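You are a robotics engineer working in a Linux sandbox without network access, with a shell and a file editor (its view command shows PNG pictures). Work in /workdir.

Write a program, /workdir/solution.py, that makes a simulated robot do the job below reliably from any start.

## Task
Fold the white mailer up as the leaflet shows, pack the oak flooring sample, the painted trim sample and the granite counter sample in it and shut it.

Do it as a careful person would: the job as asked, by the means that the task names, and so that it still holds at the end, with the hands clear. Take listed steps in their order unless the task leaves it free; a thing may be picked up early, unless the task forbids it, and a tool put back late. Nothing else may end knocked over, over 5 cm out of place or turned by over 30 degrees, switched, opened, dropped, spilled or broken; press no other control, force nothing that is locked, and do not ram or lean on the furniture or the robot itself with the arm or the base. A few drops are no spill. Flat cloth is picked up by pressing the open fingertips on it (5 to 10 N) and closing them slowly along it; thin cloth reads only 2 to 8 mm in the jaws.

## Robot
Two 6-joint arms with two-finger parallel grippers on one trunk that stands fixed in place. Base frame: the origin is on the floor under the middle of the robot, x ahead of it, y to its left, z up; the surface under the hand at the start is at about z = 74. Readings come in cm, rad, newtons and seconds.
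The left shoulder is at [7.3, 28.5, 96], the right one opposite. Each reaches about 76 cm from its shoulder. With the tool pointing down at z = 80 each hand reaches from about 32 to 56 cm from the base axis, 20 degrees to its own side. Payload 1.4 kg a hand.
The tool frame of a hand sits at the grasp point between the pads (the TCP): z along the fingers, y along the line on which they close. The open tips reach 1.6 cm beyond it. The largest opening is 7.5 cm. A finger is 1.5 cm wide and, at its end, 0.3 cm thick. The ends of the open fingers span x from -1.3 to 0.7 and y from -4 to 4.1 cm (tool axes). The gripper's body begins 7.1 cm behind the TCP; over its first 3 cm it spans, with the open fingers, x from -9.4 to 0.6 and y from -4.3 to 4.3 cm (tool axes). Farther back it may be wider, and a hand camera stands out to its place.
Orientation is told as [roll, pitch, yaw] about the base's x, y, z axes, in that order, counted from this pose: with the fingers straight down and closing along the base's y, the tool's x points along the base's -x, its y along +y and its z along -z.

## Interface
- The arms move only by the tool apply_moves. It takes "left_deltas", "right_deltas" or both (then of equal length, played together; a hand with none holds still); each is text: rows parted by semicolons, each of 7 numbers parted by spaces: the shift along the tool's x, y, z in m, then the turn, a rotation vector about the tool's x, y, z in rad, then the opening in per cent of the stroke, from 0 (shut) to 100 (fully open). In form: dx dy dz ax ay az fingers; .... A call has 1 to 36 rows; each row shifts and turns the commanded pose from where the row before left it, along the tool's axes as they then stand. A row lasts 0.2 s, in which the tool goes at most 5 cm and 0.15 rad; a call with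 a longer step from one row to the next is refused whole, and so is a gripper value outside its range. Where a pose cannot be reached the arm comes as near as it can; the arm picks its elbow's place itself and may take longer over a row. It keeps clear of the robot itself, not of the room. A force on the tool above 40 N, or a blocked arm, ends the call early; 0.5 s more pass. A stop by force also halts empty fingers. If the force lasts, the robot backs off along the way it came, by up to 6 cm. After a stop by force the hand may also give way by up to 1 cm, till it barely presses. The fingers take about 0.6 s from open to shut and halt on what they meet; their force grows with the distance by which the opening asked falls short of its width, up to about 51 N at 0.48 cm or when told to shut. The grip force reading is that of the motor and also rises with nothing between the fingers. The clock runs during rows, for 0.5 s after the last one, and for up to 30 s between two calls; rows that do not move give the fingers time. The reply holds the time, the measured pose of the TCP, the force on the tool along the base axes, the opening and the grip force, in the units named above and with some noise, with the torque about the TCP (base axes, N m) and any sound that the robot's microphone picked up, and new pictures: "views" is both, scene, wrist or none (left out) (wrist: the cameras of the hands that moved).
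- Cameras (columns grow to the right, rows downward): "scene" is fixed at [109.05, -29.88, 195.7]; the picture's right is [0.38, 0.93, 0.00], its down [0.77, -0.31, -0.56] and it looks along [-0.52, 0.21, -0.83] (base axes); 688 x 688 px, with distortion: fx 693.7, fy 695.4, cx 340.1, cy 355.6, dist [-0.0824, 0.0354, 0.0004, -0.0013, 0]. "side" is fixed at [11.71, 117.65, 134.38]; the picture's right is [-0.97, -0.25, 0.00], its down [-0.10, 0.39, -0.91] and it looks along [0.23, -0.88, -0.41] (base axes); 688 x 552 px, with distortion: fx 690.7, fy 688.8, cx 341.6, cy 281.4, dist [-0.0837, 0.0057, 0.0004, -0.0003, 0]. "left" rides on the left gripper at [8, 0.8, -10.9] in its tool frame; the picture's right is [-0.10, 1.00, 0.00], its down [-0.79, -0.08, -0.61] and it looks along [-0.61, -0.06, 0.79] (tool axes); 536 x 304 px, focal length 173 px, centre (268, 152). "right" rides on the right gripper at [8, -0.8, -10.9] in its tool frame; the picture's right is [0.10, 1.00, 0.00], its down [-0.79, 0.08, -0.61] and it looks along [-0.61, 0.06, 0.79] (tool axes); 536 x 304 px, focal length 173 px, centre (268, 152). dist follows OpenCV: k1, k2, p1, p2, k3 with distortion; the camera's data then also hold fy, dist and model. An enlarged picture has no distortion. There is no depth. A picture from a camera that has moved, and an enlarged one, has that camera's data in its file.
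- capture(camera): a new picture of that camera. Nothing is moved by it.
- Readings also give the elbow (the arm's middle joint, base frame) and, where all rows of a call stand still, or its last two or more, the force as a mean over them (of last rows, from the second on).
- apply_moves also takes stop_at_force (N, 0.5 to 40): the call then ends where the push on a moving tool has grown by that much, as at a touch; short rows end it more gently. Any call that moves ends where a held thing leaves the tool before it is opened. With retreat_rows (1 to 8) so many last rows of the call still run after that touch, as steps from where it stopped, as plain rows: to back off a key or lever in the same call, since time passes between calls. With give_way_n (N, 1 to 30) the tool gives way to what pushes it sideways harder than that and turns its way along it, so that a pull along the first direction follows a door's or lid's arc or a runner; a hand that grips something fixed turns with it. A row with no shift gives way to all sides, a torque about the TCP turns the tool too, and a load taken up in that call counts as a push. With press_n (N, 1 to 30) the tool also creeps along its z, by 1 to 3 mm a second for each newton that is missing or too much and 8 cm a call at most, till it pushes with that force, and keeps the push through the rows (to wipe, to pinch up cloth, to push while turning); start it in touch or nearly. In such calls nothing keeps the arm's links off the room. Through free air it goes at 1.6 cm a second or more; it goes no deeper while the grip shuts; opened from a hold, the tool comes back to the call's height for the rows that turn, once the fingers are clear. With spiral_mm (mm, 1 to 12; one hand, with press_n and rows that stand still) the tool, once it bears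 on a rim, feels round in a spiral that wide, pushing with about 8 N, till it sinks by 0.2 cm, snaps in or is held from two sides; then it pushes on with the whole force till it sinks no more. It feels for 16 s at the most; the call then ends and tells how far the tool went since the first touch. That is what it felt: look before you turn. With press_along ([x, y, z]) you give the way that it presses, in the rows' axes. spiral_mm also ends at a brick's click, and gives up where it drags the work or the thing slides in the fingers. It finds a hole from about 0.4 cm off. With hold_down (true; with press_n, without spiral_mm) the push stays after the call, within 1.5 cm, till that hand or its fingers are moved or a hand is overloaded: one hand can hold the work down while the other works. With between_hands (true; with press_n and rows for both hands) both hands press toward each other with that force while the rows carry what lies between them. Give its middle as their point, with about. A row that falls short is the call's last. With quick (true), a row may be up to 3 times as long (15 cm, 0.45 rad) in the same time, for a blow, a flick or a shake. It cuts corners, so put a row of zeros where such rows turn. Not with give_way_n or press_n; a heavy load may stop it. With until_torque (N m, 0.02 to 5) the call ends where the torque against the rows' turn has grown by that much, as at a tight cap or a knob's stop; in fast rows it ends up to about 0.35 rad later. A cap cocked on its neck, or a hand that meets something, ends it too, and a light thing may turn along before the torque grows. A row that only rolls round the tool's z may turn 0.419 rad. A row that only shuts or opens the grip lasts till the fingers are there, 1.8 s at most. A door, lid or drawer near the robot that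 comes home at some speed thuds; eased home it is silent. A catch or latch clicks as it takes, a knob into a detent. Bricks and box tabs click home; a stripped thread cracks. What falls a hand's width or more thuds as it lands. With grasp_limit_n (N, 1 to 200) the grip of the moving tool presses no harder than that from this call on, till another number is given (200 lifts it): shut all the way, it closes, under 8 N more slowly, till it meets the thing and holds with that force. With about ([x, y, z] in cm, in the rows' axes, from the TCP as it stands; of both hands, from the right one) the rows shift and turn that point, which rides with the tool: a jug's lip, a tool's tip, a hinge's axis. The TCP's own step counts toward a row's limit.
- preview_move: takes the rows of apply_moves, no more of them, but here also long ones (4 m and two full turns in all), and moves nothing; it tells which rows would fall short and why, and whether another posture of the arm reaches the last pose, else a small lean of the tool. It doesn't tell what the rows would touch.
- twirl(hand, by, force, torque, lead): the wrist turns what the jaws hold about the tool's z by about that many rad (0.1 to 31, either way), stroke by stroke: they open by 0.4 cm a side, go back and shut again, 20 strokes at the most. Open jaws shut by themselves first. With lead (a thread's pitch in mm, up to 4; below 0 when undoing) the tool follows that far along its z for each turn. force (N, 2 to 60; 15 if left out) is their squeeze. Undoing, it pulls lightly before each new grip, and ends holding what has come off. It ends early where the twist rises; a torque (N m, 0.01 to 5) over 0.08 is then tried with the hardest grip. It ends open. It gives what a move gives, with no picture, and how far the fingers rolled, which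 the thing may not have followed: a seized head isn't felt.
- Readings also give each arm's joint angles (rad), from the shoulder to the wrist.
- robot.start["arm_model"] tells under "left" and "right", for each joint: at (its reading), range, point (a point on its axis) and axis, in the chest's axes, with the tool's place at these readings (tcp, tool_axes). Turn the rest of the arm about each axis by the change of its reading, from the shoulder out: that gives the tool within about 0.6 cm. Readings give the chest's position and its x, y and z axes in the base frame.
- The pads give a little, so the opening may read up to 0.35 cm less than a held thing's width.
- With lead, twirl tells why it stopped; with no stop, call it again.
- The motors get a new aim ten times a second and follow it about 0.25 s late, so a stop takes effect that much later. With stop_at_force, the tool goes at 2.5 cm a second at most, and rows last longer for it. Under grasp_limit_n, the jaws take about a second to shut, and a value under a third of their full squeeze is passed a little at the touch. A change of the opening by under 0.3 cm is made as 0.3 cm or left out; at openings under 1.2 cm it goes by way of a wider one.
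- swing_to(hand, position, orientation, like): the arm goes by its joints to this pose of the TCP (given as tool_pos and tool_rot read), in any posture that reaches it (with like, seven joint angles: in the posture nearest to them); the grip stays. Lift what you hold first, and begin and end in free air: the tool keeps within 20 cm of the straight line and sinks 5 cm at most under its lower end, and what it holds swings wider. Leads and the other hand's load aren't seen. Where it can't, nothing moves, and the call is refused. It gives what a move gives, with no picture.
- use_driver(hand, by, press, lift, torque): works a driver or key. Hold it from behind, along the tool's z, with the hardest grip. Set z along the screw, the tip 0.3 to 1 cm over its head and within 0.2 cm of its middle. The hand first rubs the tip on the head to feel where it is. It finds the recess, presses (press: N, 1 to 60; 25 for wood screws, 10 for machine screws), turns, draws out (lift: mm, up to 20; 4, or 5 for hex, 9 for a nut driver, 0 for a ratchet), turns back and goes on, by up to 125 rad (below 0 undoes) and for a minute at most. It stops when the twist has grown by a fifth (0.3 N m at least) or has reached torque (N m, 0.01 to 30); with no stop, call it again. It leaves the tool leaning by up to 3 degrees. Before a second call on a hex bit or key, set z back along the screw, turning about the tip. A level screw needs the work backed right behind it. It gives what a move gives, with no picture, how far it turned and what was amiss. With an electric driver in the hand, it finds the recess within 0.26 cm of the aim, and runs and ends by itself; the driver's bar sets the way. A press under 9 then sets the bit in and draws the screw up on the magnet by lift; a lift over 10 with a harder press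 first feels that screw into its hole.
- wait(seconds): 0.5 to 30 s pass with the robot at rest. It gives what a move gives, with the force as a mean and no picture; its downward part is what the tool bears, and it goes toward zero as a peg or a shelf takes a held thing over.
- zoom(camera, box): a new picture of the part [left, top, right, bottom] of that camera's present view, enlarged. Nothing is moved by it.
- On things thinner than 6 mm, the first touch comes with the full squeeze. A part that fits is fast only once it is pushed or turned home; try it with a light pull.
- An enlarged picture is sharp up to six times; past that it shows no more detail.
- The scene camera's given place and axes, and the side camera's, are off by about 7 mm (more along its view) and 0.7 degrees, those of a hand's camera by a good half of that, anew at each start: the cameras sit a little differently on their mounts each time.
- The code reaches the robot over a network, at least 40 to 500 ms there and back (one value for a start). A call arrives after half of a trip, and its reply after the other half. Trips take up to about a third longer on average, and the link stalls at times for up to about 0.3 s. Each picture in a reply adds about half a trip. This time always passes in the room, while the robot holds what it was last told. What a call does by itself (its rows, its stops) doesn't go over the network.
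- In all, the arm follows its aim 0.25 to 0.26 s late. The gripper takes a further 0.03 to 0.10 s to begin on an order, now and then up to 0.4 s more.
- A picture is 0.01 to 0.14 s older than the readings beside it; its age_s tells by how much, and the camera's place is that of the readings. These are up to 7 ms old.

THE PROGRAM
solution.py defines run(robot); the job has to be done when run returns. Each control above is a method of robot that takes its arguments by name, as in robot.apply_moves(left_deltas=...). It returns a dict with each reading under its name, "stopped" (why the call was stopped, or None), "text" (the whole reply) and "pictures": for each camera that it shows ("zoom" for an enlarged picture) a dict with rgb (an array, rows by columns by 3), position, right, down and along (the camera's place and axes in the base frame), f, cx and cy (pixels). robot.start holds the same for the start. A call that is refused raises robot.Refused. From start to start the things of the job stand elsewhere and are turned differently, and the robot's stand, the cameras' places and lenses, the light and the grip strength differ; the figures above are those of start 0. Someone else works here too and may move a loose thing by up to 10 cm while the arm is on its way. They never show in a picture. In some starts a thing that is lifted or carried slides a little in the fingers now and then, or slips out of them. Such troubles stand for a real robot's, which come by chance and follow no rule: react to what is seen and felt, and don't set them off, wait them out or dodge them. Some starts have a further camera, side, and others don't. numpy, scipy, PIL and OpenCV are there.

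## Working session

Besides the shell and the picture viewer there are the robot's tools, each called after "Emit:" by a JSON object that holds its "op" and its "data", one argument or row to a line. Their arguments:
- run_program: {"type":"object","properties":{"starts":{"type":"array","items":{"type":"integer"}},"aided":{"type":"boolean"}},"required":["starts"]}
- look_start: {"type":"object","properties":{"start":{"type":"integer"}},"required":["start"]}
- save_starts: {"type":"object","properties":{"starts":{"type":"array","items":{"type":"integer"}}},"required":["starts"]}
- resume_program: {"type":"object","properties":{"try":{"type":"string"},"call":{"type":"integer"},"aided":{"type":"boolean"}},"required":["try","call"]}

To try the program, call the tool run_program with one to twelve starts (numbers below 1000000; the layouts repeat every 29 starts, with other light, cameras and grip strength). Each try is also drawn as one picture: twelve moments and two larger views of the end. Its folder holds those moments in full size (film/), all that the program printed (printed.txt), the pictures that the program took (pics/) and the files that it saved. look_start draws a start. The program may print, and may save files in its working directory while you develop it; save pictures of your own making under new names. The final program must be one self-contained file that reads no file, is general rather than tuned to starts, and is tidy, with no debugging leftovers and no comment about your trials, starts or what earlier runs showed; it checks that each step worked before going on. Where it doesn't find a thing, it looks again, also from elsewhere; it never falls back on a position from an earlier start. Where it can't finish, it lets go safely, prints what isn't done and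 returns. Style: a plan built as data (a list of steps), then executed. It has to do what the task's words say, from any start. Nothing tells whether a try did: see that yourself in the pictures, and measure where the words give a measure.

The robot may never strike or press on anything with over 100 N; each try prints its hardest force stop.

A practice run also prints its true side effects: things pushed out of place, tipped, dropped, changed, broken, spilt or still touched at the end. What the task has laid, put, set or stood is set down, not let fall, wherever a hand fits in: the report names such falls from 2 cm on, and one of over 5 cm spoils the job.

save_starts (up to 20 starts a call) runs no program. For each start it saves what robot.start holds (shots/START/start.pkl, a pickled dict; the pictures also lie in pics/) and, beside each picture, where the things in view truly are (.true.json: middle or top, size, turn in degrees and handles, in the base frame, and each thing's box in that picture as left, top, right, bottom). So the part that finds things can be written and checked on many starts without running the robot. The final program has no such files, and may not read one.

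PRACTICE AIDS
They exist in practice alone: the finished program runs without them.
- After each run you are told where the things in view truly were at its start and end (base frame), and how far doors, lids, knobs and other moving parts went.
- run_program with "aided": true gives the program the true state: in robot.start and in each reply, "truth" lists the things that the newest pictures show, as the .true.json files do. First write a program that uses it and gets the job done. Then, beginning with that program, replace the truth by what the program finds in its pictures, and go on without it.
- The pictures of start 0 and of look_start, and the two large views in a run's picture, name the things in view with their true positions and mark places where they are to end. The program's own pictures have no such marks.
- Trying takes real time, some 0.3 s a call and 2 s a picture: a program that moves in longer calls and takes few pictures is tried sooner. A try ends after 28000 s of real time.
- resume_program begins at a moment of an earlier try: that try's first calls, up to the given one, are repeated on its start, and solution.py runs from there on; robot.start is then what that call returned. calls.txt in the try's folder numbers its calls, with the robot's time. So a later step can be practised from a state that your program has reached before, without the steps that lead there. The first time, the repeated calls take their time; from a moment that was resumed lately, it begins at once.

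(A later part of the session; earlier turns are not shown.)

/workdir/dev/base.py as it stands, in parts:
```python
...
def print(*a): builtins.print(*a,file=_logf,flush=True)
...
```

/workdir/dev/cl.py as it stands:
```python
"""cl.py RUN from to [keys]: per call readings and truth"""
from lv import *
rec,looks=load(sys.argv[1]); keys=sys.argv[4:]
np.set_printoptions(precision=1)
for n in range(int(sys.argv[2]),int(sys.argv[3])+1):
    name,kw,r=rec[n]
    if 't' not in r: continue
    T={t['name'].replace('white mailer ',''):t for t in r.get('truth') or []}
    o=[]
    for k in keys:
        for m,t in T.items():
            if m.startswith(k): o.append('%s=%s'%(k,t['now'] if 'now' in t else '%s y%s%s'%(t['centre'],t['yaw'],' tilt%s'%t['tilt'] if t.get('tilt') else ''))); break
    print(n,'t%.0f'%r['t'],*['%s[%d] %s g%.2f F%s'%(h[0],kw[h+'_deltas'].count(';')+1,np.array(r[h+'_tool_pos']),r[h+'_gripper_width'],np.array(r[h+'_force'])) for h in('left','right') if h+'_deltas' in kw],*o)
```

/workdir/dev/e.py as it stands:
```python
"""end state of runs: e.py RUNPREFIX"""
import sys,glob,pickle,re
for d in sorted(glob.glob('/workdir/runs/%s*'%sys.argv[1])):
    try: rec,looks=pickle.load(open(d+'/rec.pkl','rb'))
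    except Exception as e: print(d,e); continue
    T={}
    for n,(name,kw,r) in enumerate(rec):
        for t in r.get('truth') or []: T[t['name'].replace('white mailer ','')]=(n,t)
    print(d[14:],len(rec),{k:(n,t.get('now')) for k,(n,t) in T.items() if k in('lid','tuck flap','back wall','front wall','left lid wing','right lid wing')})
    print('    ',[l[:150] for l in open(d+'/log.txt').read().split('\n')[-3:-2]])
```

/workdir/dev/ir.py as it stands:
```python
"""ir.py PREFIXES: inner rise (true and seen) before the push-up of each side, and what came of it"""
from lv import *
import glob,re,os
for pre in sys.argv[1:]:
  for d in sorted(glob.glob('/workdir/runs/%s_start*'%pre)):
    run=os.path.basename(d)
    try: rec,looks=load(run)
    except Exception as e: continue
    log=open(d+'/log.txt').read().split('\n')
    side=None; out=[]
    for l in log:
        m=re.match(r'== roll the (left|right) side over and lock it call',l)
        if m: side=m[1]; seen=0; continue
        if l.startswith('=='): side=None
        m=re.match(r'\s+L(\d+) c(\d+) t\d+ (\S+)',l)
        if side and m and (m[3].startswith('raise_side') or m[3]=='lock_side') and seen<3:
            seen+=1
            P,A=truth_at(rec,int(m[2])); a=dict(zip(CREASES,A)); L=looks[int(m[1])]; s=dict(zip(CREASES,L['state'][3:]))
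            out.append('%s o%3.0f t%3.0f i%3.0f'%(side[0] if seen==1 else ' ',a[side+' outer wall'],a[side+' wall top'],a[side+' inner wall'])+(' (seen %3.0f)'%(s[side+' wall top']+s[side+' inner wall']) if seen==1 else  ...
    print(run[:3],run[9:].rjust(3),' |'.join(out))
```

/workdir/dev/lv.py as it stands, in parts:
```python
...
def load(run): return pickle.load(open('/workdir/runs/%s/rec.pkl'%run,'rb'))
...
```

```bash
cd /workdir; cp -r dev/src bak/src_046; grep -E "TROUBLE|     call|LOST|NONE|tilt" runs/046_start*/log.txt | grep -v "click, click$\|in reach$" | sed 's/runs.046_start//; s/; the commanded pose is now the measured one//' | cut -c1-270; cd dev; python3 ir.py 046; python3 e.py 046
```

```text
110/log.txt:     call 327 stopped in row 5 (left hand): the held thing left the tool
111/log.txt:     call 224 stopped in row 9 (left hand): the held thing left the tool
111/log.txt:  TROUBLE stopped in row 9 (left hand): the held thing left the tool @ pack>lay_in>convey>move>move call 224 | l tip [12.6 28.8  2.6] gap 0.00 F [-0.1  0.1 -0.1] | r tip [-11.3  36.7  16.3] gap 7.46 F [-0.6 -0.5  0.2]
111/log.txt:     call 359 stopped in row 4 (left hand): the held thing left the tool
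112/log.txt:     call 341 stopped in row 5 (left hand): the held thing left the tool
112/log.txt:     call 346 stopped in row 4 (left hand): the held thing left the tool
113/log.txt:  TROUBLE the granite counter sample is not in the jaws @ pack>lay_in>grasp>check_load call 272 | l tip [-11.   37.   16.3] gap 7.49 F [-0.1 -0.1 -1. ] | r tip [17.8 27.4  0.4] gap 0.00 F [0.8 1.1 2.2]
113/log.txt:     call 379 stopped in row 4 (left hand): the held thing left the tool
115/log.txt:  TROUBLE the oak flooring sample is not in the jaws @ pack>lay_in>grasp>check_load call 238 | l tip [ 5.2 33.7  1.9] gap 0.00 F [-1.1  0.3  6.8] | r tip [-10.6  37.3  16.3] gap 7.48 F [-0.1  1.1  0.3]
115/log.txt:     call 373 stopped in row 2 (left hand): the held thing left the tool
116/log.txt:     call 208 right hand would fall short: row 4 (row 4: the arm would meet the robot's body; short by 1.4 cm and 0.035 rad; no clear posture reaches the last pose from here; it does with the tool turned by [-0.175
116/log.txt:     call 209 right hand would fall short: row 4 (row 4: the arm would meet the robot's body; short by 0.6 cm and 0.017 rad; no clear posture reaches the last pose from here; it does with the tool turned by [-0.175
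116/log.txt:     call 215 stopped in row 2 (right hand): the force on the tool passed its limit at 40 N (the readings are from after the stop)
116/log.txt:  TROUBLE stopped in row 2 (right hand): the force on the tool passed its limit at 40 N (the readings are from after the stop) @ lock_side>seat_side>move>move call 215 | l tip [1.9 9.3 2.6] gap 0.89 F [-0.7 -0.5  1.3] | r tip [2.3 8.9 2.4] gap 0.86 F [ 0.3 -
116/log.txt:     call 234 right hand would fall short: row 4 (row 4: the arm would meet the robot's body; short by 0.5 cm and 0.017 rad; no clear posture reaches the last pose from here; it does with the tool turned by [-0.175
116/log.txt:     call 375 stopped in row 4 (left hand): the held thing left the tool
117/log.txt:     call 382 stopped in row 5 (left hand): the held thing left the tool
118/log.txt:     call 361 stopped in row 5 (left hand): the held thing left the tool
87/log.txt:     call 346 stopped in row 5 (left hand): the held thing left the tool
91/log.txt:  TROUBLE the oak flooring sample is not in the jaws @ make_room>shift>grasp>check_load call 13 | l tip [-2.5 34.   0.6] gap 0.00 F [ 0.3 -0.6  2.1] | r tip [-0.4  6.8 23.9] gap 7.49 F [-0.1 -0.8 -0.9]
91/log.txt:     call 216 stopped in row 4 (right hand): the force on the tool passed its limit at 40 N (the readings are from after the stop)
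91/log.txt:  TROUBLE stopped in row 4 (right hand): the force on the tool passed its limit at 40 N (the readings are from after the stop) @ lock_side>seat_side>move>move call 216 | l tip [2.2 8.9 2.6] gap 0.90 F [ 0.5 -0.1 -0.8] | r tip [2.2 8.4 2.7] gap 2.62 F [-0.4  0
91/log.txt:     call 291 stopped in row 8 (right hand): the held thing left the tool
91/log.txt:  TROUBLE stopped in row 8 (right hand): the held thing left the tool @ pack>lay_in>convey>move>move call 291 | l tip [-10.   37.6  16.2] gap 7.26 F [-0.3  0.9  0.1] | r tip [-6.3 35.5  2.8] gap 0.00 F [-0.2  0.4 -2.5]
91/log.txt:     call 392 stopped in row 4 (left hand): the held thing left the tool
046 109 l o 22 t 31 i  8 (seen  41) |  o 90 t 44 i 12 |  o 90 t 99 i 22 |r o 24 t 14 i 32 (seen  47) |  o 84 t 22 i 48 |  o 90 t 32 i 96
046 110 l o 22 t 18 i 20 (seen  35) |  o 90 t 29 i 29 |  o 90 t 76 i 45 |r o 24 t 18 i 25 (seen  46) |  o 90 t 26 i 33 |  o 90 t 67 i 59
046 111 l o 23 t 11 i 28 (seen  39) |  o 90 t 17 i 41 |  o 90 t 28 i 98 |r o 25 t 14 i 38 (seen  52) |  o 82 t 21 i 53 |  o 90 t 33 i 97
046 112 l o 22 t 14 i 35 (seen  49) |  o 83 t 21 i 50 |  o 90 t 33 i 94 |r o 24 t 33 i 10 (seen  46) |  o 90 t 44 i 13 |  o 90 t 98 i 22
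046 113 l o 22 t 11 i 41 (seen  53) |  o 82 t 15 i 55 |  o 90 t 24 i104 |r o 24 t 11 i 37 (seen  51) |  o 80 t 18 i 58 |  o 90 t 26 i103
046 114 l o 23 t 32 i  8 (seen  40) |  o 87 t 49 i 12 |  o 90 t 99 i 22 |r o 22 t 31 i 16 (seen  49) |  o 82 t 49 i 22 |  o 90 t 94 i 32
046 115 l o 24 t 11 i 39 (seen  49) |  o 82 t 16 i 55 |  o 90 t 27 i103 |r o 25 t 14 i 33 (seen  49) |  o 85 t 20 i 46 |  o 90 t 30 i 98
046 116 l o 24 t 15 i 35 (seen  50) |  o 84 t 19 i 45 |  o 90 t 34 i 99 |r o 25 t 32 i 10 (seen  43) |  o 90 t 44 i 13 |  o 90 t 98 i 22
046 117 l o 24 t 17 i 21 (seen  38) |  o 90 t 28 i 32 |  o 90 t 71 i 49 |r o 23 t 30 i 15 (seen  45) |  o 85 t 46 i 21 |  o 90 t 96 i 30
046 118 l o 23 t 18 i 21 (seen  37) |  o 90 t 27 i 29 |  o 90 t 78 i 49 |r o 24 t 14 i 33 (seen  48) |  o 90 t 21 i 46 |  o 90 t 32 i102
046  87 l o 22 t 29 i  8 (seen  35) |  o 90 t 44 i 12 |  o 90 t 68 i 59 |r o 25 t 14 i 28 (seen  45) |  o 90 t 19 i 37 |  o 90 t 32 i 97
046  91 l o 25 t 16 i 37 (seen  54) |  o 83 t 22 i 50 |  o 90 t 35 i 96 |r o 25 t 15 i 30 (seen  47) |  o 86 t 23 i 43 |  o 90 t 36 i 95
046_start109 382 {'front wall': (377, 89.3), 'back wall': (376, 91.1), 'right lid wing': (381, 95.5), 'lid': (377, 91.4), 'tuck flap': (377, 88.2), 'left lid wing': (381, 95.8)}
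     ['  L68 c381 t569 shut_lid q0.79 [37.4 -0.4 -0.4] d [-0.7  0.1 -0.4] lid=87 tuck=91']
046_start110 342 {'front wall': (337, 89.3), 'right lid wing': (341, 94.1), 'back wall': (336, 91.1), 'left lid wing': (341, 95.7), 'lid': (337, 91.5), 'tuck flap': (337, 88.2)}
     ['  L63 c341 t474 shut_lid q0.84 [39.2  0.5 -2.1] d [-0.2 -0.8 -1.1] lid=88 tuck=86 rwt=74(89)']
046_start111 370 {'front wall': (365, 89.3), 'left lid wing': (369, 90.5), 'back wall': (364, 91.1), 'right lid wing': (369, 94.1), 'lid': (365, 91.4), 'tuck flap': (365, 88.2)}
     ['  L67 c369 t551 shut_lid q0.81 [37.5 -0.2 -1. ] d [1.  0.2 1. ] lid=88 tuck=94']
046_start112 357 {'front wall': (352, 89.3), 'back wall': (351, 91.1), 'right lid wing': (356, 94.8), 'lid': (352, 91.4), 'tuck flap': (352, 88.2), 'left lid wing': (356, 95.8)}
     ['  L63 c356 t504 shut_lid q0.84 [38.3 -0.4 -1.8] d [ 0.5 -0.3 -0.8] lid=88 tuck=93']
046_start113 390 {'front wall': (385, 89.3), 'back wall': (384, 91.1), 'left lid wing': (389, 94.7), 'right lid wing': (389, 94.2), 'lid': (385, 91.4), 'tuck flap': (385, 88.2)}
     ['  L70 c389 t524 shut_lid q0.79 [36.4  0.   0.5] d [ 0.7 -0.9 -1.5] lid=88 tuck=93 rwt=80(86)']
046_start114 354 {'front wall': (349, 89.3), 'left lid wing': (353, 94.6), 'back wall': (348, 91.1), 'right lid wing': (353, 91.6), 'lid': (349, 91.5), 'tuck flap': (349, 88.2)}
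     ['  L65 c353 t467 shut_lid q0.82 [38.   0.4 -2.3] d [-0.2 -1.6 -2.3] lid=88 tuck=95']
046_start115 384 {'front wall': (379, 89.3), 'right lid wing': (383, 96.2), 'back wall': (378, 91.1), 'lid': (379, 91.4), 'left lid wing': (383, 93.7), 'tuck flap': (379, 88.2)}
     ['  L69 c383 t586 shut_lid q0.82 [38.1 -0.  -2.2] d [0.2 0.6 0.8] lid=90 tuck=99']
046_start116 386 {'front wall': (381, 89.3), 'back wall': (380, 91.1), 'right lid wing': (385, 94.1), 'lid': (381, 91.4), 'left lid wing': (385, 89.2), 'tuck flap': (381, 88.2)}
     ['  L70 c385 t487 shut_lid q0.86 [36.7 -4.7 -3.4] d [ 1.2 -0.2 -0.4] lid=90 tuck=97']
046_start117 397 {'back wall': (391, 91.1), 'left lid wing': (396, 95.9), 'right lid wing': (396, 93.8), 'front wall': (392, 89.3), 'tuck flap': (392, 88.2), 'lid': (392, 91.4)}
     ['  L70 c396 t680 shut_lid q0.77 [38.   0.2 -2.3] d [-0.9 -0.9 -1.3] lid=88 tuck=94']
046_start118 376 {'front wall': (371, 89.3), 'back wall': (370, 91.1), 'left lid wing': (375, 92.5), 'lid': (371, 91.5), 'right lid wing': (375, 93.9), 'tuck flap': (371, 88.2)}
     ['  L67 c375 t648 shut_lid q0.82 [37.4 -4.9 -0.8] d [ 0.9 -0.3  0.2] lid=88 tuck=96']
046_start87 361 {'front wall': (356, 89.3), 'back wall': (355, 91.1), 'right lid wing': (360, 91.4), 'lid': (356, 91.4), 'left lid wing': (360, 94.6), 'tuck flap': (356, 88.2)}
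     ['  L66 c360 t546 shut_lid q0.78 [37.2 -4.5 -2.7] d [ 1.4 -0.4 -0.7] lid=87 tuck=93 lwt=73(89)']
046_start91 403 {'front wall': (398, 89.3), 'back wall': (397, 91.1), 'right lid wing': (402, 94.1), 'lid': (398, 91.4), 'left lid wing': (402, 93.5), 'tuck flap': (398, 88.2)}
     ['  L74 c402 t586 shut_lid q0.80 [37.2 -4.4  0.3] d [ 0.5 -1.1 -1.7] lid=89 tuck=98']
```

View /workdir/runs/046_start117/film.png

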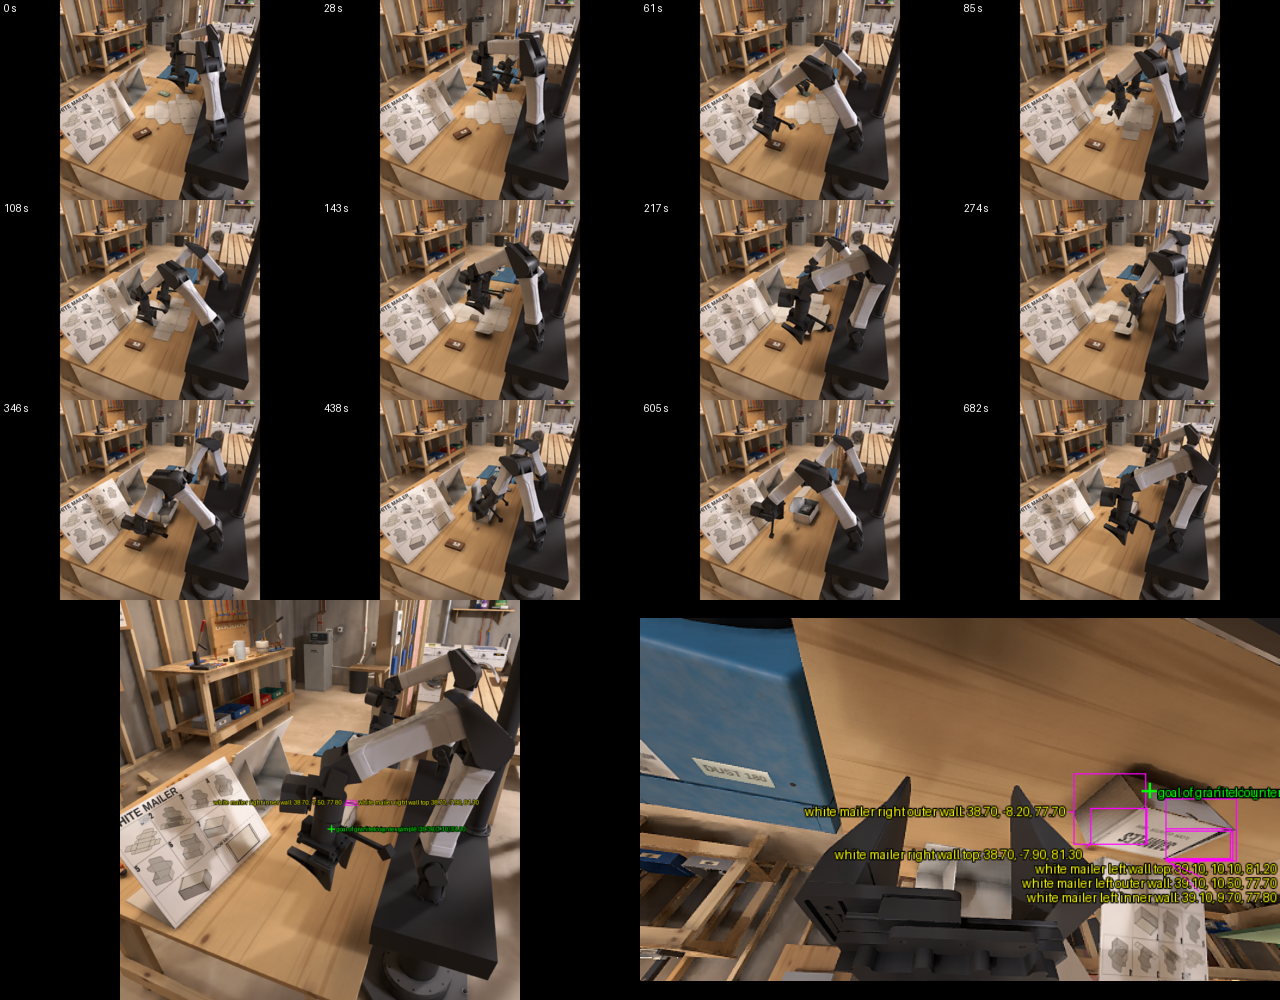

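```bash
cd /workdir/dev; python3 cl.py 046_start116 203 217 "right wall top" "right inner" | cut -c1-200; echo;  python3 cl.py 046_start91 203 218 "right wall top" "right inner" | cut -c1-200; python3 - <<'EOF'
from lv import *
for run,n in (('046_start116',215),('046_start91',216),('045_start108',188),('045_start102',210)):
    rec,_=load(run); kw=rec[n][1]; print(run,{k:v for k,v in kw.items() if 'deltas' not in k})
    for k,v in kw.items():
        if 'deltas' in k: print('\n'.join('    '+r for r in v.split(';')[:8]))
EOF
```

```text
203 t268 r[8] [ 38.  -13.6  80.1] g4.39 F[-1.5 -1.9  1.2] right wall top=98.1 right inner=22.0
207 t270 r[4] [ 38.3 -14.5  77.4] g2.64 F[-0.9  0.   4.8] right wall top=99.0 right inner=61.6
211 t272 r[7] [ 38.3 -14.7  77.4] g1.91 F[-2.9 -4.2  6.2] right wall top=80.3 right inner=87.3
212 t275 r[12] [ 37.8 -15.   76.6] g2.05 F[ 1.4  0.5 18.8] right wall top=81.8 right inner=86.6
213 t276 r[4] [ 37.8 -15.   76.6] g2.05 F[ 0.5  0.1 18.9] right wall top=81.8 right inner=86.5
214 t278 r[7] [ 38.2 -14.9  76.8] g2.34 F[1.3 2.7 2. ] right wall top=82.5 right inner=85.6
215 t279 r[7] [ 38.4 -15.   77.1] g0.86 F[ 0.3 -1.7  0.1] right wall top=73.7 right inner=106.5
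216 t281 r[7] [ 34.9 -15.1  84.7] g3.37 F[ 1.   0.2 -1.2] right wall top=77.9 right inner=101.4

204 t309 r[31] [ 39.9 -24.3  76.2] g0.00 F[-1.6  1.2  2.4] right wall top=15.1 right inner=30.2
208 t315 r[16] [ 38.9 -14.2  82.6] g6.37 F[-1.  -0.6  1. ] right wall top=23.4 right inner=43.1
212 t318 r[8] [ 39.4 -12.   80.4] g4.22 F[-2.1 -3.3  4.3] right wall top=36.6 right inner=94.9
216 t321 r[4] [ 40.  -12.8  78.1] g2.62 F[-0.4  0.3  0.4] right wall top=34.9 right inner=126.3
217 t323 r[6] [ 36.5 -13.2  85.7] g5.12 F[ 1.3  1.1 -2.1] right wall top=17.5 right inner=68.3
046_start116 {'grasp_limit_n': 60}
    0.01570 -0.00556 0.00058 0.01407 0.04473 -0.01714 0.0
    -0.00000 0.00000 0.00000 0.00000 0.00000 -0.00000 0.0
    -0.00000 0.00000 0.00000 0.00000 0.00000 -0.00000 0.0
    -0.00000 0.00000 0.00000 0.00000 0.00000 -0.00000 0.0
    -0.00000 0.00000 0.00000 0.00000 0.00000 -0.00000 0.0
    -0.00000 0.00000 0.00000 0.00000 0.00000 -0.00000 0.0
    -0.00000 0.00000 0.00000 0.00000 0.00000 -0.00000 0.0
046_start91 {'grasp_limit_n': 60}
    -0.00271 -0.00678 0.00551 0.02351 -0.01053 -0.01612 52.4
    -0.00034 -0.00490 0.00468 0.01942 -0.00508 -0.01806 46.2
    0.00042 -0.00508 0.00466 0.02055 -0.00255 -0.01901 40.0
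    0.02604 -0.00732 0.00724 0.01642 0.05074 -0.01795 34.7
045_start108 {'grasp_limit_n': 60}
    0.00001 0.00000 -0.00000 -0.00000 -0.00000 0.00000 0.0
    -0.00000 0.00000 -0.00000 -0.00000 -0.00000 0.00000 0.0
    -0.00000 0.00000 -0.00000 -0.00000 -0.00000 0.00000 0.0
    -0.00000 0.00000 -0.00000 -0.00000 -0.00000 0.00000 0.0
    -0.00000 0.00000 -0.00000 -0.00000 -0.00000 0.00000 0.0
    -0.00000 0.00000 -0.00000 -0.00000 -0.00000 0.00000 0.0
    -0.00000 0.00000 -0.00000 -0.00000 -0.00000 0.00000 0.0
045_start102 {'grasp_limit_n': 5}
    -0.00000 0.00000 -0.00000 0.00000 -0.00000 -0.00000 0.0
    -0.00000 0.00000 -0.00000 0.00000 -0.00000 -0.00000 0.0
    0.02389 0.01255 0.00332 -0.03045 0.06011 0.03263 0.0
    0.02368 0.01235 0.00348 -0.03063 0.06036 0.03202 0.0
    0.02345 0.01216 0.00364 -0.03080 0.06060 0.03140 0.0
    0.02322 0.01197 0.00377 -0.03095 0.06084 0.03078 0.0
    -0.00000 -0.00000 0.00000 -0.00000 -0.00000 -0.00000 0.0
    -0.00000 -0.00000 0.00000 -0.00000 -0.00000 -0.00000 0.0
```

Emit:
{"op": "run_program", "data": {
  "starts": [119,120,121,122,123,124,125,126,127,128,129,130],
  "aided": true
}}

```text
start 119: the program ran to its end; ended at 557 s after 410 calls; force stops 0; side effects: none; picture: runs/047_start119/film.png
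truly, at the start (base frame, cm): white mailer middle [29.7, 3.5, 74.1], turned -92.0 degrees; oak flooring sample middle [41.0, 31.3, 74.8], turned -123.0 degrees; white mailer inside top [30.1, 3.5, 74.3], turned -92.0 degrees; painted trim sample middle [37.7, -40.0, 74.8], turned -87.0 degrees; granite counter sample middle [48.5, -20.7, 74.8], turned 174.0 degrees; white mailer left outer wall middle [30.2, 16.4, 74.1], turned to -0.0 degrees (shut 90.0, open 0.0); white mailer left back ear middle [39.0, 14.5, 74.1], turned to 0.0 degrees (shut 90.0, open 0.0); white mailer left wall top middle [30.4, 20.2, 74.1], turned to 0.0 degrees (shut 90.0, open 0.0); white mailer back wall middle [38.6, 3.1, 74.1], turned to -0.0 degrees (shut 90.0, open 0.0); white mailer left front ear middle [21.4, 15.2, 74.1], turned to -0.0 degrees (shut 90.0, open 0.0); white mailer front wall middle [20.8, 3.8, 74.1], turned to 0.0 degrees (shut 90.0, open 0.0); white mailer left inner wall middle [30.5, 24.1, 74.1], turned to 0.0 degrees (shut 90.0, open 0.0); white mailer left lid wing middle [47.8, 13.6, 74.1], turned to 0.0 degrees (shut 90.0, open 0.0); white mailer lid middle [47.4, 2.7, 74.1], turned to -0.0 degrees (shut 90.0, open 0.0); white mailer right inner wall middle [28.8, -17.1, 74.1], turned to 0.0 degrees (shut 90.0, open 0.0); white mailer right wall top middle [29.0, -13.3, 74.1], turned to 0.0 degrees (shut 90.0, open 0.0)
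truly, at the end (base frame, cm): white mailer middle [38.5, 0.9, 74.1], turned -92.0 degrees; oak flooring sample middle [38.9, 1.0, 75.1], turned 86.0 degrees; white mailer inside top [38.9, 0.9, 74.3], turned -92.0 degrees; painted trim sample middle [39.3, 0.6, 76.7], turned 87.0 degrees; granite counter sample middle [39.0, 0.1, 78.3], turned -93.0 degrees; white mailer left wall top middle [38.8, 10.0, 81.3], turned to 89.2 degrees (shut 90.0, open 0.0); white mailer left front ear middle [35.7, 10.0, 77.6], turned to 89.5 degrees (shut 90.0, open 0.0); white mailer right wall top middle [38.2, -8.1, 81.3], turned to 83.2 degrees (shut 90.0, open 0.0); white mailer left outer wall middle [38.8, 10.3, 77.7], turned to 89.6 degrees (shut 90.0, open 0.0); white mailer right outer wall middle [38.2, -8.4, 77.7], turned to 89.7 degrees (shut 90.0, open 0.0); white mailer left inner wall middle [38.7, 9.6, 77.8], turned to 90.3 degrees (shut 90.0, open 0.0); white mailer right inner wall middle [38.2, -7.7, 77.8], turned to 96.1 degrees (shut 90.0, open 0.0); white mailer left lid wing middle [38.9, 8.9, 78.4], turned to 94.1 degrees (shut 90.0, open 0.0); white mailer right lid wing middle [38.4, -7.1, 78.4], turned to 93.9 degrees (shut 90.0, open 0.0); white mailer left back ear middle [41.7, 9.9, 77.5], turned to 89.5 degrees (shut 90.0, open 0.0); white mailer right back ear middle [41.1, -8.2, 77.5], turned to 89.5 degrees (shut 90.0, open 0.0)
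truly, parts that move: white mailer left outer wall turns from 90 (shut) to 0 (open) degrees: -0 at the start, -0 to 90.4 on the way, 89.6 at the end; white mailer left back ear turns from 90 (shut) to 0 (open) degrees: 0 at the start, 0 to 91.6 on the way, 89.5 at the end; white mailer left wall top turns from 90 (shut) to 0 (open) degrees: 0 at the start, 0 to 90.4 on the way, 89.2 at the end; white mailer back wall turns from 90 (shut) to 0 (open) degrees: -0 at the start, -0 to 91.1 on the way, 91.1 at the end; white mailer left front ear turns from 90 (shut) to 0 (open) degrees: -0 at the start, -70.8 to 90 on the way, 89.5 at the end; white mailer front wall turns from 90 (shut) to 0 (open) degrees: 0 at the start, 0 to 159 on the way, 89.3 at the end; white mailer left inner wall turns from 90 (shut) to 0 (open) degrees: 0 at the start, 0 to 131.9 on the way, 90.3 at the end; white mailer left lid wing turns from 90 (shut) to 0 (open) degrees: 0 at the start, 0 to 172 on the way, 94.1 at the end
The mailer is folded, packed and shut.

start 120: the program ran to its end; ended at 675 s after 387 calls; force stops 0; side effects: none; picture: runs/047_start120/film.png
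truly, at the start (base frame, cm): white mailer middle [31.4, -7.4, 74.1], turned -97.0 degrees; oak flooring sample middle [32.7, 26.5, 74.8], turned -154.0 degrees; white mailer inside top [31.8, -7.4, 74.3], turned -97.0 degrees; painted trim sample middle [50.1, -46.2, 74.8], turned -136.0 degrees; granite counter sample middle [27.5, -42.5, 74.8], turned 122.0 degrees; white mailer left front ear middle [24.0, 5.0, 74.1], turned to -0.0 degrees (shut 90.0, open 0.0); white mailer front wall middle [22.5, -6.3, 74.1], turned to 0.0 degrees (shut 90.0, open 0.0); white mailer left outer wall middle [32.9, 5.4, 74.1], turned to -0.0 degrees (shut 90.0, open 0.0); white mailer left wall top middle [33.4, 9.3, 74.1], turned to 0.0 degrees (shut 90.0, open 0.0); white mailer right inner wall middle [28.9, -27.9, 74.1], turned to 0.0 degrees (shut 90.0, open 0.0); white mailer left back ear middle [41.5, 2.9, 74.1], turned to 0.0 degrees (shut 90.0, open 0.0); white mailer back wall middle [40.3, -8.5, 74.1], turned to -0.0 degrees (shut 90.0, open 0.0); white mailer left inner wall middle [33.9, 13.1, 74.1], turned to 0.0 degrees (shut 90.0, open 0.0); white mailer right wall top middle [29.4, -24.1, 74.1], turned to 0.0 degrees (shut 90.0, open 0.0); white mailer right front ear middle [21.3, -17.7, 74.1], turned to -0.0 degrees (shut 90.0, open 0.0); white mailer right outer wall middle [29.9, -20.2, 74.1], turned to -0.0 degrees (shut 90.0, open 0.0)
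truly, at the end (base frame, cm): white mailer middle [35.8, -2.5, 74.1], turned -85.0 degrees; oak flooring sample middle [36.6, -2.1, 75.1], turned 95.0 degrees; white mailer inside top [36.2, -2.5, 74.3], turned -85.0 degrees; painted trim sample middle [36.2, -2.9, 76.7], turned -84.0 degrees; granite counter sample middle [36.1, -3.2, 78.3], turned -82.0 degrees; white mailer left wall top middle [35.0, 6.5, 81.3], turned to 89.5 degrees (shut 90.0, open 0.0); white mailer right wall top middle [36.6, -11.5, 81.3], turned to 88.8 degrees (shut 90.0, open 0.0); white mailer left front ear middle [32.0, 6.2, 77.6], turned to 89.5 degrees (shut 90.0, open 0.0); white mailer left outer wall middle [35.0, 6.8, 77.7], turned to 89.6 degrees (shut 90.0, open 0.0); white mailer right front ear middle [33.5, -11.8, 77.6], turned to 89.5 degrees (shut 90.0, open 0.0); white mailer left inner wall middle [35.1, 6.1, 77.8], turned to 89.9 degrees (shut 90.0, open 0.0); white mailer right outer wall middle [36.6, -11.9, 77.7], turned to 89.6 degrees (shut 90.0, open 0.0); white mailer left lid wing middle [35.3, 5.5, 78.4], turned to 94.0 degrees (shut 90.0, open 0.0); white mailer left back ear middle [38.0, 6.7, 77.5], turned to 89.5 degrees (shut 90.0, open 0.0); white mailer right inner wall middle [36.5, -11.1, 77.8], turned to 90.6 degrees (shut 90.0, open 0.0); white mailer right lid wing middle [36.7, -10.5, 78.4], turned to 94.5 degrees (shut 90.0, open 0.0)
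truly, parts that move: white mailer left front ear turns from 90 (shut) to 0 (open) degrees: -0 at the start, -73.4 to 89.8 on the way, 89.5 at the end; white mailer front wall turns from 90 (shut) to 0 (open) degrees: 0 at the start, 0 to 159.8 on the way, 89.3 at the end; white mailer left outer wall turns from 90 (shut) to 0 (open) degrees: -0 at the start, -0 to 90.3 on the way, 89.6 at the end; white mailer left wall top turns from 90 (shut) to 0 (open) degrees: 0 at the start, 0 to 98 on the way, 89.5 at the end; white mailer right inner wall turns from 90 (shut) to 0 (open) degrees: 0 at the start, 0 to 106 on the way, 90.6 at the end; white mailer left back ear turns from 90 (shut) to 0 (open) degrees: 0 at the start, 0 to 91.8 on the way, 89.5 at the end; white mailer back wall turns from 90 (shut) to 0 (open) degrees: -0 at the start, -0.1 to 91.5 on the way, 91.1 at the end; white mailer left inner wall turns from 90 (shut) to 0 (open) degrees: 0 at the start, -0.9 to 109.9 on the way, 89.9 at the end
The mailer is folded, packed and shut.

start 121: the program ran to its end; ended at 618 s after 349 calls; force stops 0; side effects: none; picture: runs/047_start121/film.png
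truly, at the start (base frame, cm): white mailer middle [41.1, -4.9, 74.1], turned -109.0 degrees; oak flooring sample middle [59.5, 29.6, 74.8], turned 101.0 degrees; white mailer inside top [41.5, -5.0, 74.3], turned -109.0 degrees; painted trim sample middle [56.8, -31.6, 74.8], turned 44.0 degrees; granite counter sample middle [40.5, -33.6, 74.8], turned 28.0 degrees; white mailer right inner wall middle [34.4, -24.4, 74.1], turned to 0.0 degrees (shut 90.0, open 0.0); white mailer right wall top middle [35.6, -20.8, 74.1], turned to 0.0 degrees (shut 90.0, open 0.0); white mailer right outer wall middle [36.9, -17.1, 74.1], turned to -0.0 degrees (shut 90.0, open 0.0); white mailer right back ear middle [45.7, -18.6, 74.1], turned to 0.0 degrees (shut 90.0, open 0.0); white mailer right lid wing middle [54.3, -20.9, 74.1], turned to 0.0 degrees (shut 90.0, open 0.0); white mailer right front ear middle [29.1, -12.8, 74.1], turned to -0.0 degrees (shut 90.0, open 0.0); white mailer left front ear middle [36.5, 8.7, 74.1], turned to -0.0 degrees (shut 90.0, open 0.0); white mailer front wall middle [32.7, -2.0, 74.1], turned to -0.0 degrees (shut 90.0, open 0.0); white mailer back wall middle [49.6, -7.9, 74.1], turned to -0.0 degrees (shut 90.0, open 0.0); white mailer left outer wall middle [45.4, 7.3, 74.1], turned to -0.0 degrees (shut 90.0, open 0.0); white mailer left wall top middle [46.6, 10.9, 74.1], turned to 0.0 degrees (shut 90.0, open 0.0)
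truly, at the end (base frame, cm): white mailer middle [38.2, 0.1, 74.1], turned -89.0 degrees; oak flooring sample middle [39.1, 0.6, 75.1], turned 93.0 degrees; white mailer inside top [38.6, 0.1, 74.3], turned -89.0 degrees; painted trim sample middle [38.4, -0.5, 76.7], turned 89.0 degrees; granite counter sample middle [38.5, 0.0, 78.3], turned 91.0 degrees; white mailer left wall top middle [38.0, 9.1, 81.3], turned to 90.1 degrees (shut 90.0, open 0.0); white mailer right wall top middle [38.3, -8.9, 81.3], turned to 89.3 degrees (shut 90.0, open 0.0); white mailer right front ear middle [35.2, -9.0, 77.6], turned to 89.5 degrees (shut 90.0, open 0.0); white mailer left front ear middle [35.0, 9.1, 77.6], turned to 89.5 degrees (shut 90.0, open 0.0); white mailer left outer wall middle [38.0, 9.4, 77.7], turned to 89.6 degrees (shut 90.0, open 0.0); white mailer right outer wall middle [38.3, -9.3, 77.7], turned to 89.6 degrees (shut 90.0, open 0.0); white mailer left inner wall middle [38.1, 8.7, 77.8], turned to 89.3 degrees (shut 90.0, open 0.0); white mailer right inner wall middle [38.3, -8.6, 77.8], turned to 90.1 degrees (shut 90.0, open 0.0); white mailer left lid wing middle [38.3, 8.1, 78.4], turned to 93.6 degrees (shut 90.0, open 0.0); white mailer right lid wing middle [38.4, -7.9, 78.4], turned to 94.3 degrees (shut 90.0, open 0.0); white mailer left back ear middle [41.0, 9.1, 77.5], turned to 89.5 degrees (shut 90.0, open 0.0)
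truly, parts that move: white mailer right inner wall turns from 90 (shut) to 0 (open) degrees: 0 at the start, 0 to 108.3 on the way, 90.1 at the end; white mailer right wall top turns from 90 (shut) to 0 (open) degrees: 0 at the start, 0 to 99.1 on the way, 89.3 at the end; white mailer right outer wall turns from 90 (shut) to 0 (open) degrees: -0 at the start, -1.6 to 90.3 on the way, 89.6 at the end; white mailer right back ear turns from 90 (shut) to 0 (open) degrees: 0 at the start, 0 to 90.9 on the way, 89.5 at the end; white mailer right lid wing turns from 90 (shut) to 0 (open) degrees: 0 at the start, -1.3 to 172 on the way, 94.3 at the end; white mailer right front ear turns from 90 (shut) to 0 (open) degrees: -0 at the start, -72.2 to 90 on the way, 89.5 at the end; white mailer left front ear turns from 90 (shut) to 0 (open) degrees: -0 at the start, -72.2 to 89.8 on the way, 89.5 at the end; white mailer front wall turns from 90 (shut) to 0 (open) degrees: -0 at the start, -0 to 159.5 on the way, 89.3 at the end
The mailer is folded, packed and shut.

start 122: the program ran to its end; ended at 557 s after 385 calls; force stops 0; side effects: none; picture: runs/047_start122/film.png
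truly, at the start (base frame, cm): white mailer middle [46.6, -1.5, 74.1], turned -125.0 degrees; oak flooring sample middle [53.6, 33.5, 74.8], turned -72.0 degrees; white mailer inside top [46.9, -1.7, 74.3], turned -125.0 degrees; painted trim sample middle [53.8, -38.3, 74.8], turned 93.0 degrees; granite counter sample middle [33.0, -34.3, 74.8], turned -163.0 degrees; white mailer front wall middle [39.3, 3.6, 74.1], turned to 0.0 degrees (shut 90.0, open 0.0); white mailer left front ear middle [45.9, 12.9, 74.1], turned to -0.0 degrees (shut 90.0, open 0.0); white mailer right front ear middle [32.9, -5.8, 74.1], turned to -0.0 degrees (shut 90.0, open 0.0); white mailer left outer wall middle [54.0, 9.1, 74.1], turned to -0.0 degrees (shut 90.0, open 0.0); white mailer right outer wall middle [39.3, -12.1, 74.1], turned to -0.0 degrees (shut 90.0, open 0.0); white mailer left wall top middle [56.2, 12.3, 74.1], turned to 0.0 degrees (shut 90.0, open 0.0); white mailer right wall top middle [37.0, -15.3, 74.1], turned to 0.0 degrees (shut 90.0, open 0.0); white mailer back wall middle [54.0, -6.6, 74.1], turned to -0.0 degrees (shut 90.0, open 0.0); white mailer left inner wall middle [58.4, 15.4, 74.1], turned to 0.0 degrees (shut 90.0, open 0.0); white mailer right inner wall middle [34.9, -18.4, 74.1], turned to 0.0 degrees (shut 90.0, open 0.0); white mailer left back ear middle [60.3, 2.8, 74.1], turned to 0.0 degrees (shut 90.0, open 0.0)
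truly, at the end (base frame, cm): white mailer middle [35.8, 0.5, 74.1], turned -87.0 degrees; oak flooring sample middle [37.2, 1.3, 75.1], turned -89.0 degrees; white mailer inside top [36.2, 0.5, 74.3], turned -87.0 degrees; painted trim sample middle [36.7, 0.5, 76.7], turned -88.0 degrees; granite counter sample middle [37.0, 0.1, 78.3], turned -84.0 degrees; white mailer left wall top middle [35.4, 9.5, 81.3], turned to 89.5 degrees (shut 90.0, open 0.0); white mailer right wall top middle [36.3, -8.5, 81.3], turned to 88.3 degrees (shut 90.0, open 0.0); white mailer left front ear middle [32.3, 9.4, 77.6], turned to 89.5 degrees (shut 90.0, open 0.0); white mailer left outer wall middle [35.4, 9.9, 77.7], turned to 89.6 degrees (shut 90.0, open 0.0); white mailer right front ear middle [33.2, -8.6, 77.6], turned to 89.5 degrees (shut 90.0, open 0.0); white mailer right outer wall middle [36.3, -8.8, 77.7], turned to 89.6 degrees (shut 90.0, open 0.0); white mailer left inner wall middle [35.4, 9.1, 77.8], turned to 89.9 degrees (shut 90.0, open 0.0); white mailer left lid wing middle [35.5, 8.7, 78.5], turned to 89.2 degrees (shut 90.0, open 0.0); white mailer left back ear middle [38.3, 9.7, 77.5], turned to 89.5 degrees (shut 90.0, open 0.0); white mailer right inner wall middle [36.3, -8.1, 77.8], turned to 91.1 degrees (shut 90.0, open 0.0); white mailer right lid wing middle [36.4, -7.5, 78.5], turned to 93.9 degrees (shut 90.0, open 0.0)
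truly, parts that move: white mailer front wall turns from 90 (shut) to 0 (open) degrees: 0 at the start, 0 to 147.9 on the way, 89.3 at the end; white mailer left front ear turns from 90 (shut) to 0 (open) degrees: -0 at the start, -30.5 to 90.1 on the way, 89.5 at the end; white mailer right front ear turns from 90 (shut) to 0 (open) degrees: -0 at the start, -30.5 to 90 on the way, 89.5 at the end; white mailer left outer wall turns from 90 (shut) to 0 (open) degrees: -0 at the start, -0 to 90.4 on the way, 89.6 at the end; white mailer right outer wall turns from 90 (shut) to 0 (open) degrees: -0 at the start, -1.2 to 90.4 on the way, 89.6 at the end; white mailer left wall top turns from 90 (shut) to 0 (open) degrees: 0 at the start, 0 to 90.8 on the way, 89.5 at the end; white mailer right wall top turns from 90 (shut) to 0 (open) degrees: 0 at the start, 0 to 89.5 on the way, 88.3 at the end; white mailer back wall turns from 90 (shut) to 0 (open) degrees: -0 at the start, -0 to 91.1 on the way, 91 at the end
The mailer is folded, packed and shut.

start 123: the program ran to its end; ended at 577 s after 361 calls; force stops 0; side effects: none; picture: runs/047_start123/film.png
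truly, at the start (base frame, cm): white mailer middle [36.2, -7.3, 74.1], turned -95.0 degrees; oak flooring sample middle [52.5, 18.7, 74.8], turned -169.0 degrees; white mailer inside top [36.6, -7.4, 74.3], turned -95.0 degrees; painted trim sample middle [49.7, -33.7, 74.8], turned -134.0 degrees; granite counter sample middle [33.1, -37.6, 74.8], turned 133.0 degrees; white mailer left front ear middle [28.5, 4.8, 74.1], turned to -0.0 degrees (shut 90.0, open 0.0); white mailer left outer wall middle [37.4, 5.5, 74.1], turned to -0.0 degrees (shut 90.0, open 0.0); white mailer right inner wall middle [34.3, -27.9, 74.1], turned to 0.0 degrees (shut 90.0, open 0.0); white mailer left wall top middle [37.8, 9.4, 74.1], turned to 0.0 degrees (shut 90.0, open 0.0); white mailer front wall middle [27.3, -6.5, 74.1], turned to 0.0 degrees (shut 90.0, open 0.0); white mailer right wall top middle [34.6, -24.0, 74.1], turned to 0.0 degrees (shut 90.0, open 0.0); white mailer left inner wall middle [38.2, 13.2, 74.1], turned to 0.0 degrees (shut 90.0, open 0.0); white mailer right outer wall middle [35.0, -20.2, 74.1], turned to -0.0 degrees (shut 90.0, open 0.0); white mailer right front ear middle [26.4, -17.8, 74.1], turned to -0.0 degrees (shut 90.0, open 0.0); white mailer left back ear middle [46.1, 3.2, 74.1], turned to 0.0 degrees (shut 90.0, open 0.0); white mailer right back ear middle [43.9, -19.5, 74.1], turned to 0.0 degrees (shut 90.0, open 0.0)
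truly, at the end (base frame, cm): white mailer middle [36.8, -0.4, 74.1], turned -90.0 degrees; oak flooring sample middle [37.9, -0.5, 75.1], turned 88.0 degrees; white mailer inside top [37.2, -0.4, 74.3], turned -90.0 degrees; painted trim sample middle [37.4, -0.2, 76.7], turned -90.0 degrees; granite counter sample middle [37.5, -0.2, 78.3], turned -89.0 degrees; white mailer left wall top middle [36.9, 8.6, 81.3], turned to 89.2 degrees (shut 90.0, open 0.0); white mailer right wall top middle [36.8, -9.4, 81.3], turned to 88.4 degrees (shut 90.0, open 0.0); white mailer left front ear middle [33.8, 8.6, 77.6], turned to 89.5 degrees (shut 90.0, open 0.0); white mailer left outer wall middle [36.9, 8.9, 77.7], turned to 89.6 degrees (shut 90.0, open 0.0); white mailer right front ear middle [33.8, -9.4, 77.6], turned to 89.5 degrees (shut 90.0, open 0.0); white mailer left inner wall middle [36.9, 8.2, 77.8], turned to 90.2 degrees (shut 90.0, open 0.0); white mailer right outer wall middle [36.8, -9.8, 77.7], turned to 89.6 degrees (shut 90.0, open 0.0); white mailer left lid wing middle [37.1, 7.6, 78.4], turned to 93.2 degrees (shut 90.0, open 0.0); white mailer right inner wall middle [36.8, -9.1, 77.8], turned to 91.0 degrees (shut 90.0, open 0.0); white mailer left back ear middle [39.8, 8.6, 77.5], turned to 89.5 degrees (shut 90.0, open 0.0); white mailer right lid wing middle [37.0, -8.4, 78.4], turned to 93.8 degrees (shut 90.0, open 0.0)
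truly, parts that move: white mailer left front ear turns from 90 (shut) to 0 (open) degrees: -0 at the start, -33.3 to 90 on the way, 89.5 at the end; white mailer left outer wall turns from 90 (shut) to 0 (open) degrees: -0 at the start, -0 to 90.4 on the way, 89.6 at the end; white mailer right inner wall turns from 90 (shut) to 0 (open) degrees: 0 at the start, 0 to 132.9 on the way, 91 at the end; white mailer left wall top turns from 90 (shut) to 0 (open) degrees: 0 at the start, 0 to 90.5 on the way, 89.2 at the end; white mailer front wall turns from 90 (shut) to 0 (open) degrees: 0 at the start, 0 to 148.5 on the way, 89.3 at the end; white mailer right wall top turns from 90 (shut) to 0 (open) degrees: 0 at the start, 0 to 89.7 on the way, 88.4 at the end; white mailer left inner wall turns from 90 (shut) to 0 (open) degrees: 0 at the start, 0 to 132.6 on the way, 90.2 at the end; white mailer right outer wall turns from 90 (shut) to 0 (open) degrees: -0 at the start, -3.5 to 90.4 on the way, 89.6 at the end
The mailer is folded, packed and shut.

start 124: the program ran to its end; ended at 538 s after 438 calls; force stops 0; side effects: none; picture: runs/047_start124/film.png
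truly, at the start (base frame, cm): white mailer middle [27.7, 2.4, 74.1], turned -118.0 degrees; oak flooring sample middle [26.4, 42.6, 74.8], turned 142.0 degrees; white mailer inside top [28.1, 2.2, 74.3], turned -118.0 degrees; painted trim sample middle [42.1, -40.4, 74.8], turned -79.0 degrees; granite counter sample middle [26.7, -29.1, 74.8], turned 31.0 degrees; white mailer front wall middle [19.9, 6.6, 74.1], turned to 0.0 degrees (shut 90.0, open 0.0); white mailer left outer wall middle [33.8, 13.7, 74.1], turned to -0.0 degrees (shut 90.0, open 0.0); white mailer left front ear middle [25.3, 16.6, 74.1], turned to -0.0 degrees (shut 90.0, open 0.0); white mailer back wall middle [35.6, -1.9, 74.1], turned to -0.0 degrees (shut 90.0, open 0.0); white mailer left wall top middle [35.6, 17.2, 74.1], turned to 0.0 degrees (shut 90.0, open 0.0); white mailer left back ear middle [40.9, 8.3, 74.1], turned to 0.0 degrees (shut 90.0, open 0.0); white mailer right front ear middle [14.6, -3.6, 74.1], turned to -0.0 degrees (shut 90.0, open 0.0); white mailer right outer wall middle [21.7, -9.0, 74.1], turned to -0.0 degrees (shut 90.0, open 0.0); white mailer right lid wing middle [38.2, -15.5, 74.1], turned to 0.0 degrees (shut 90.0, open 0.0); white mailer right back ear middle [30.1, -11.8, 74.1], turned to 0.0 degrees (shut 90.0, open 0.0); white mailer left inner wall middle [37.4, 20.5, 74.1], turned to 0.0 degrees (shut 90.0, open 0.0)
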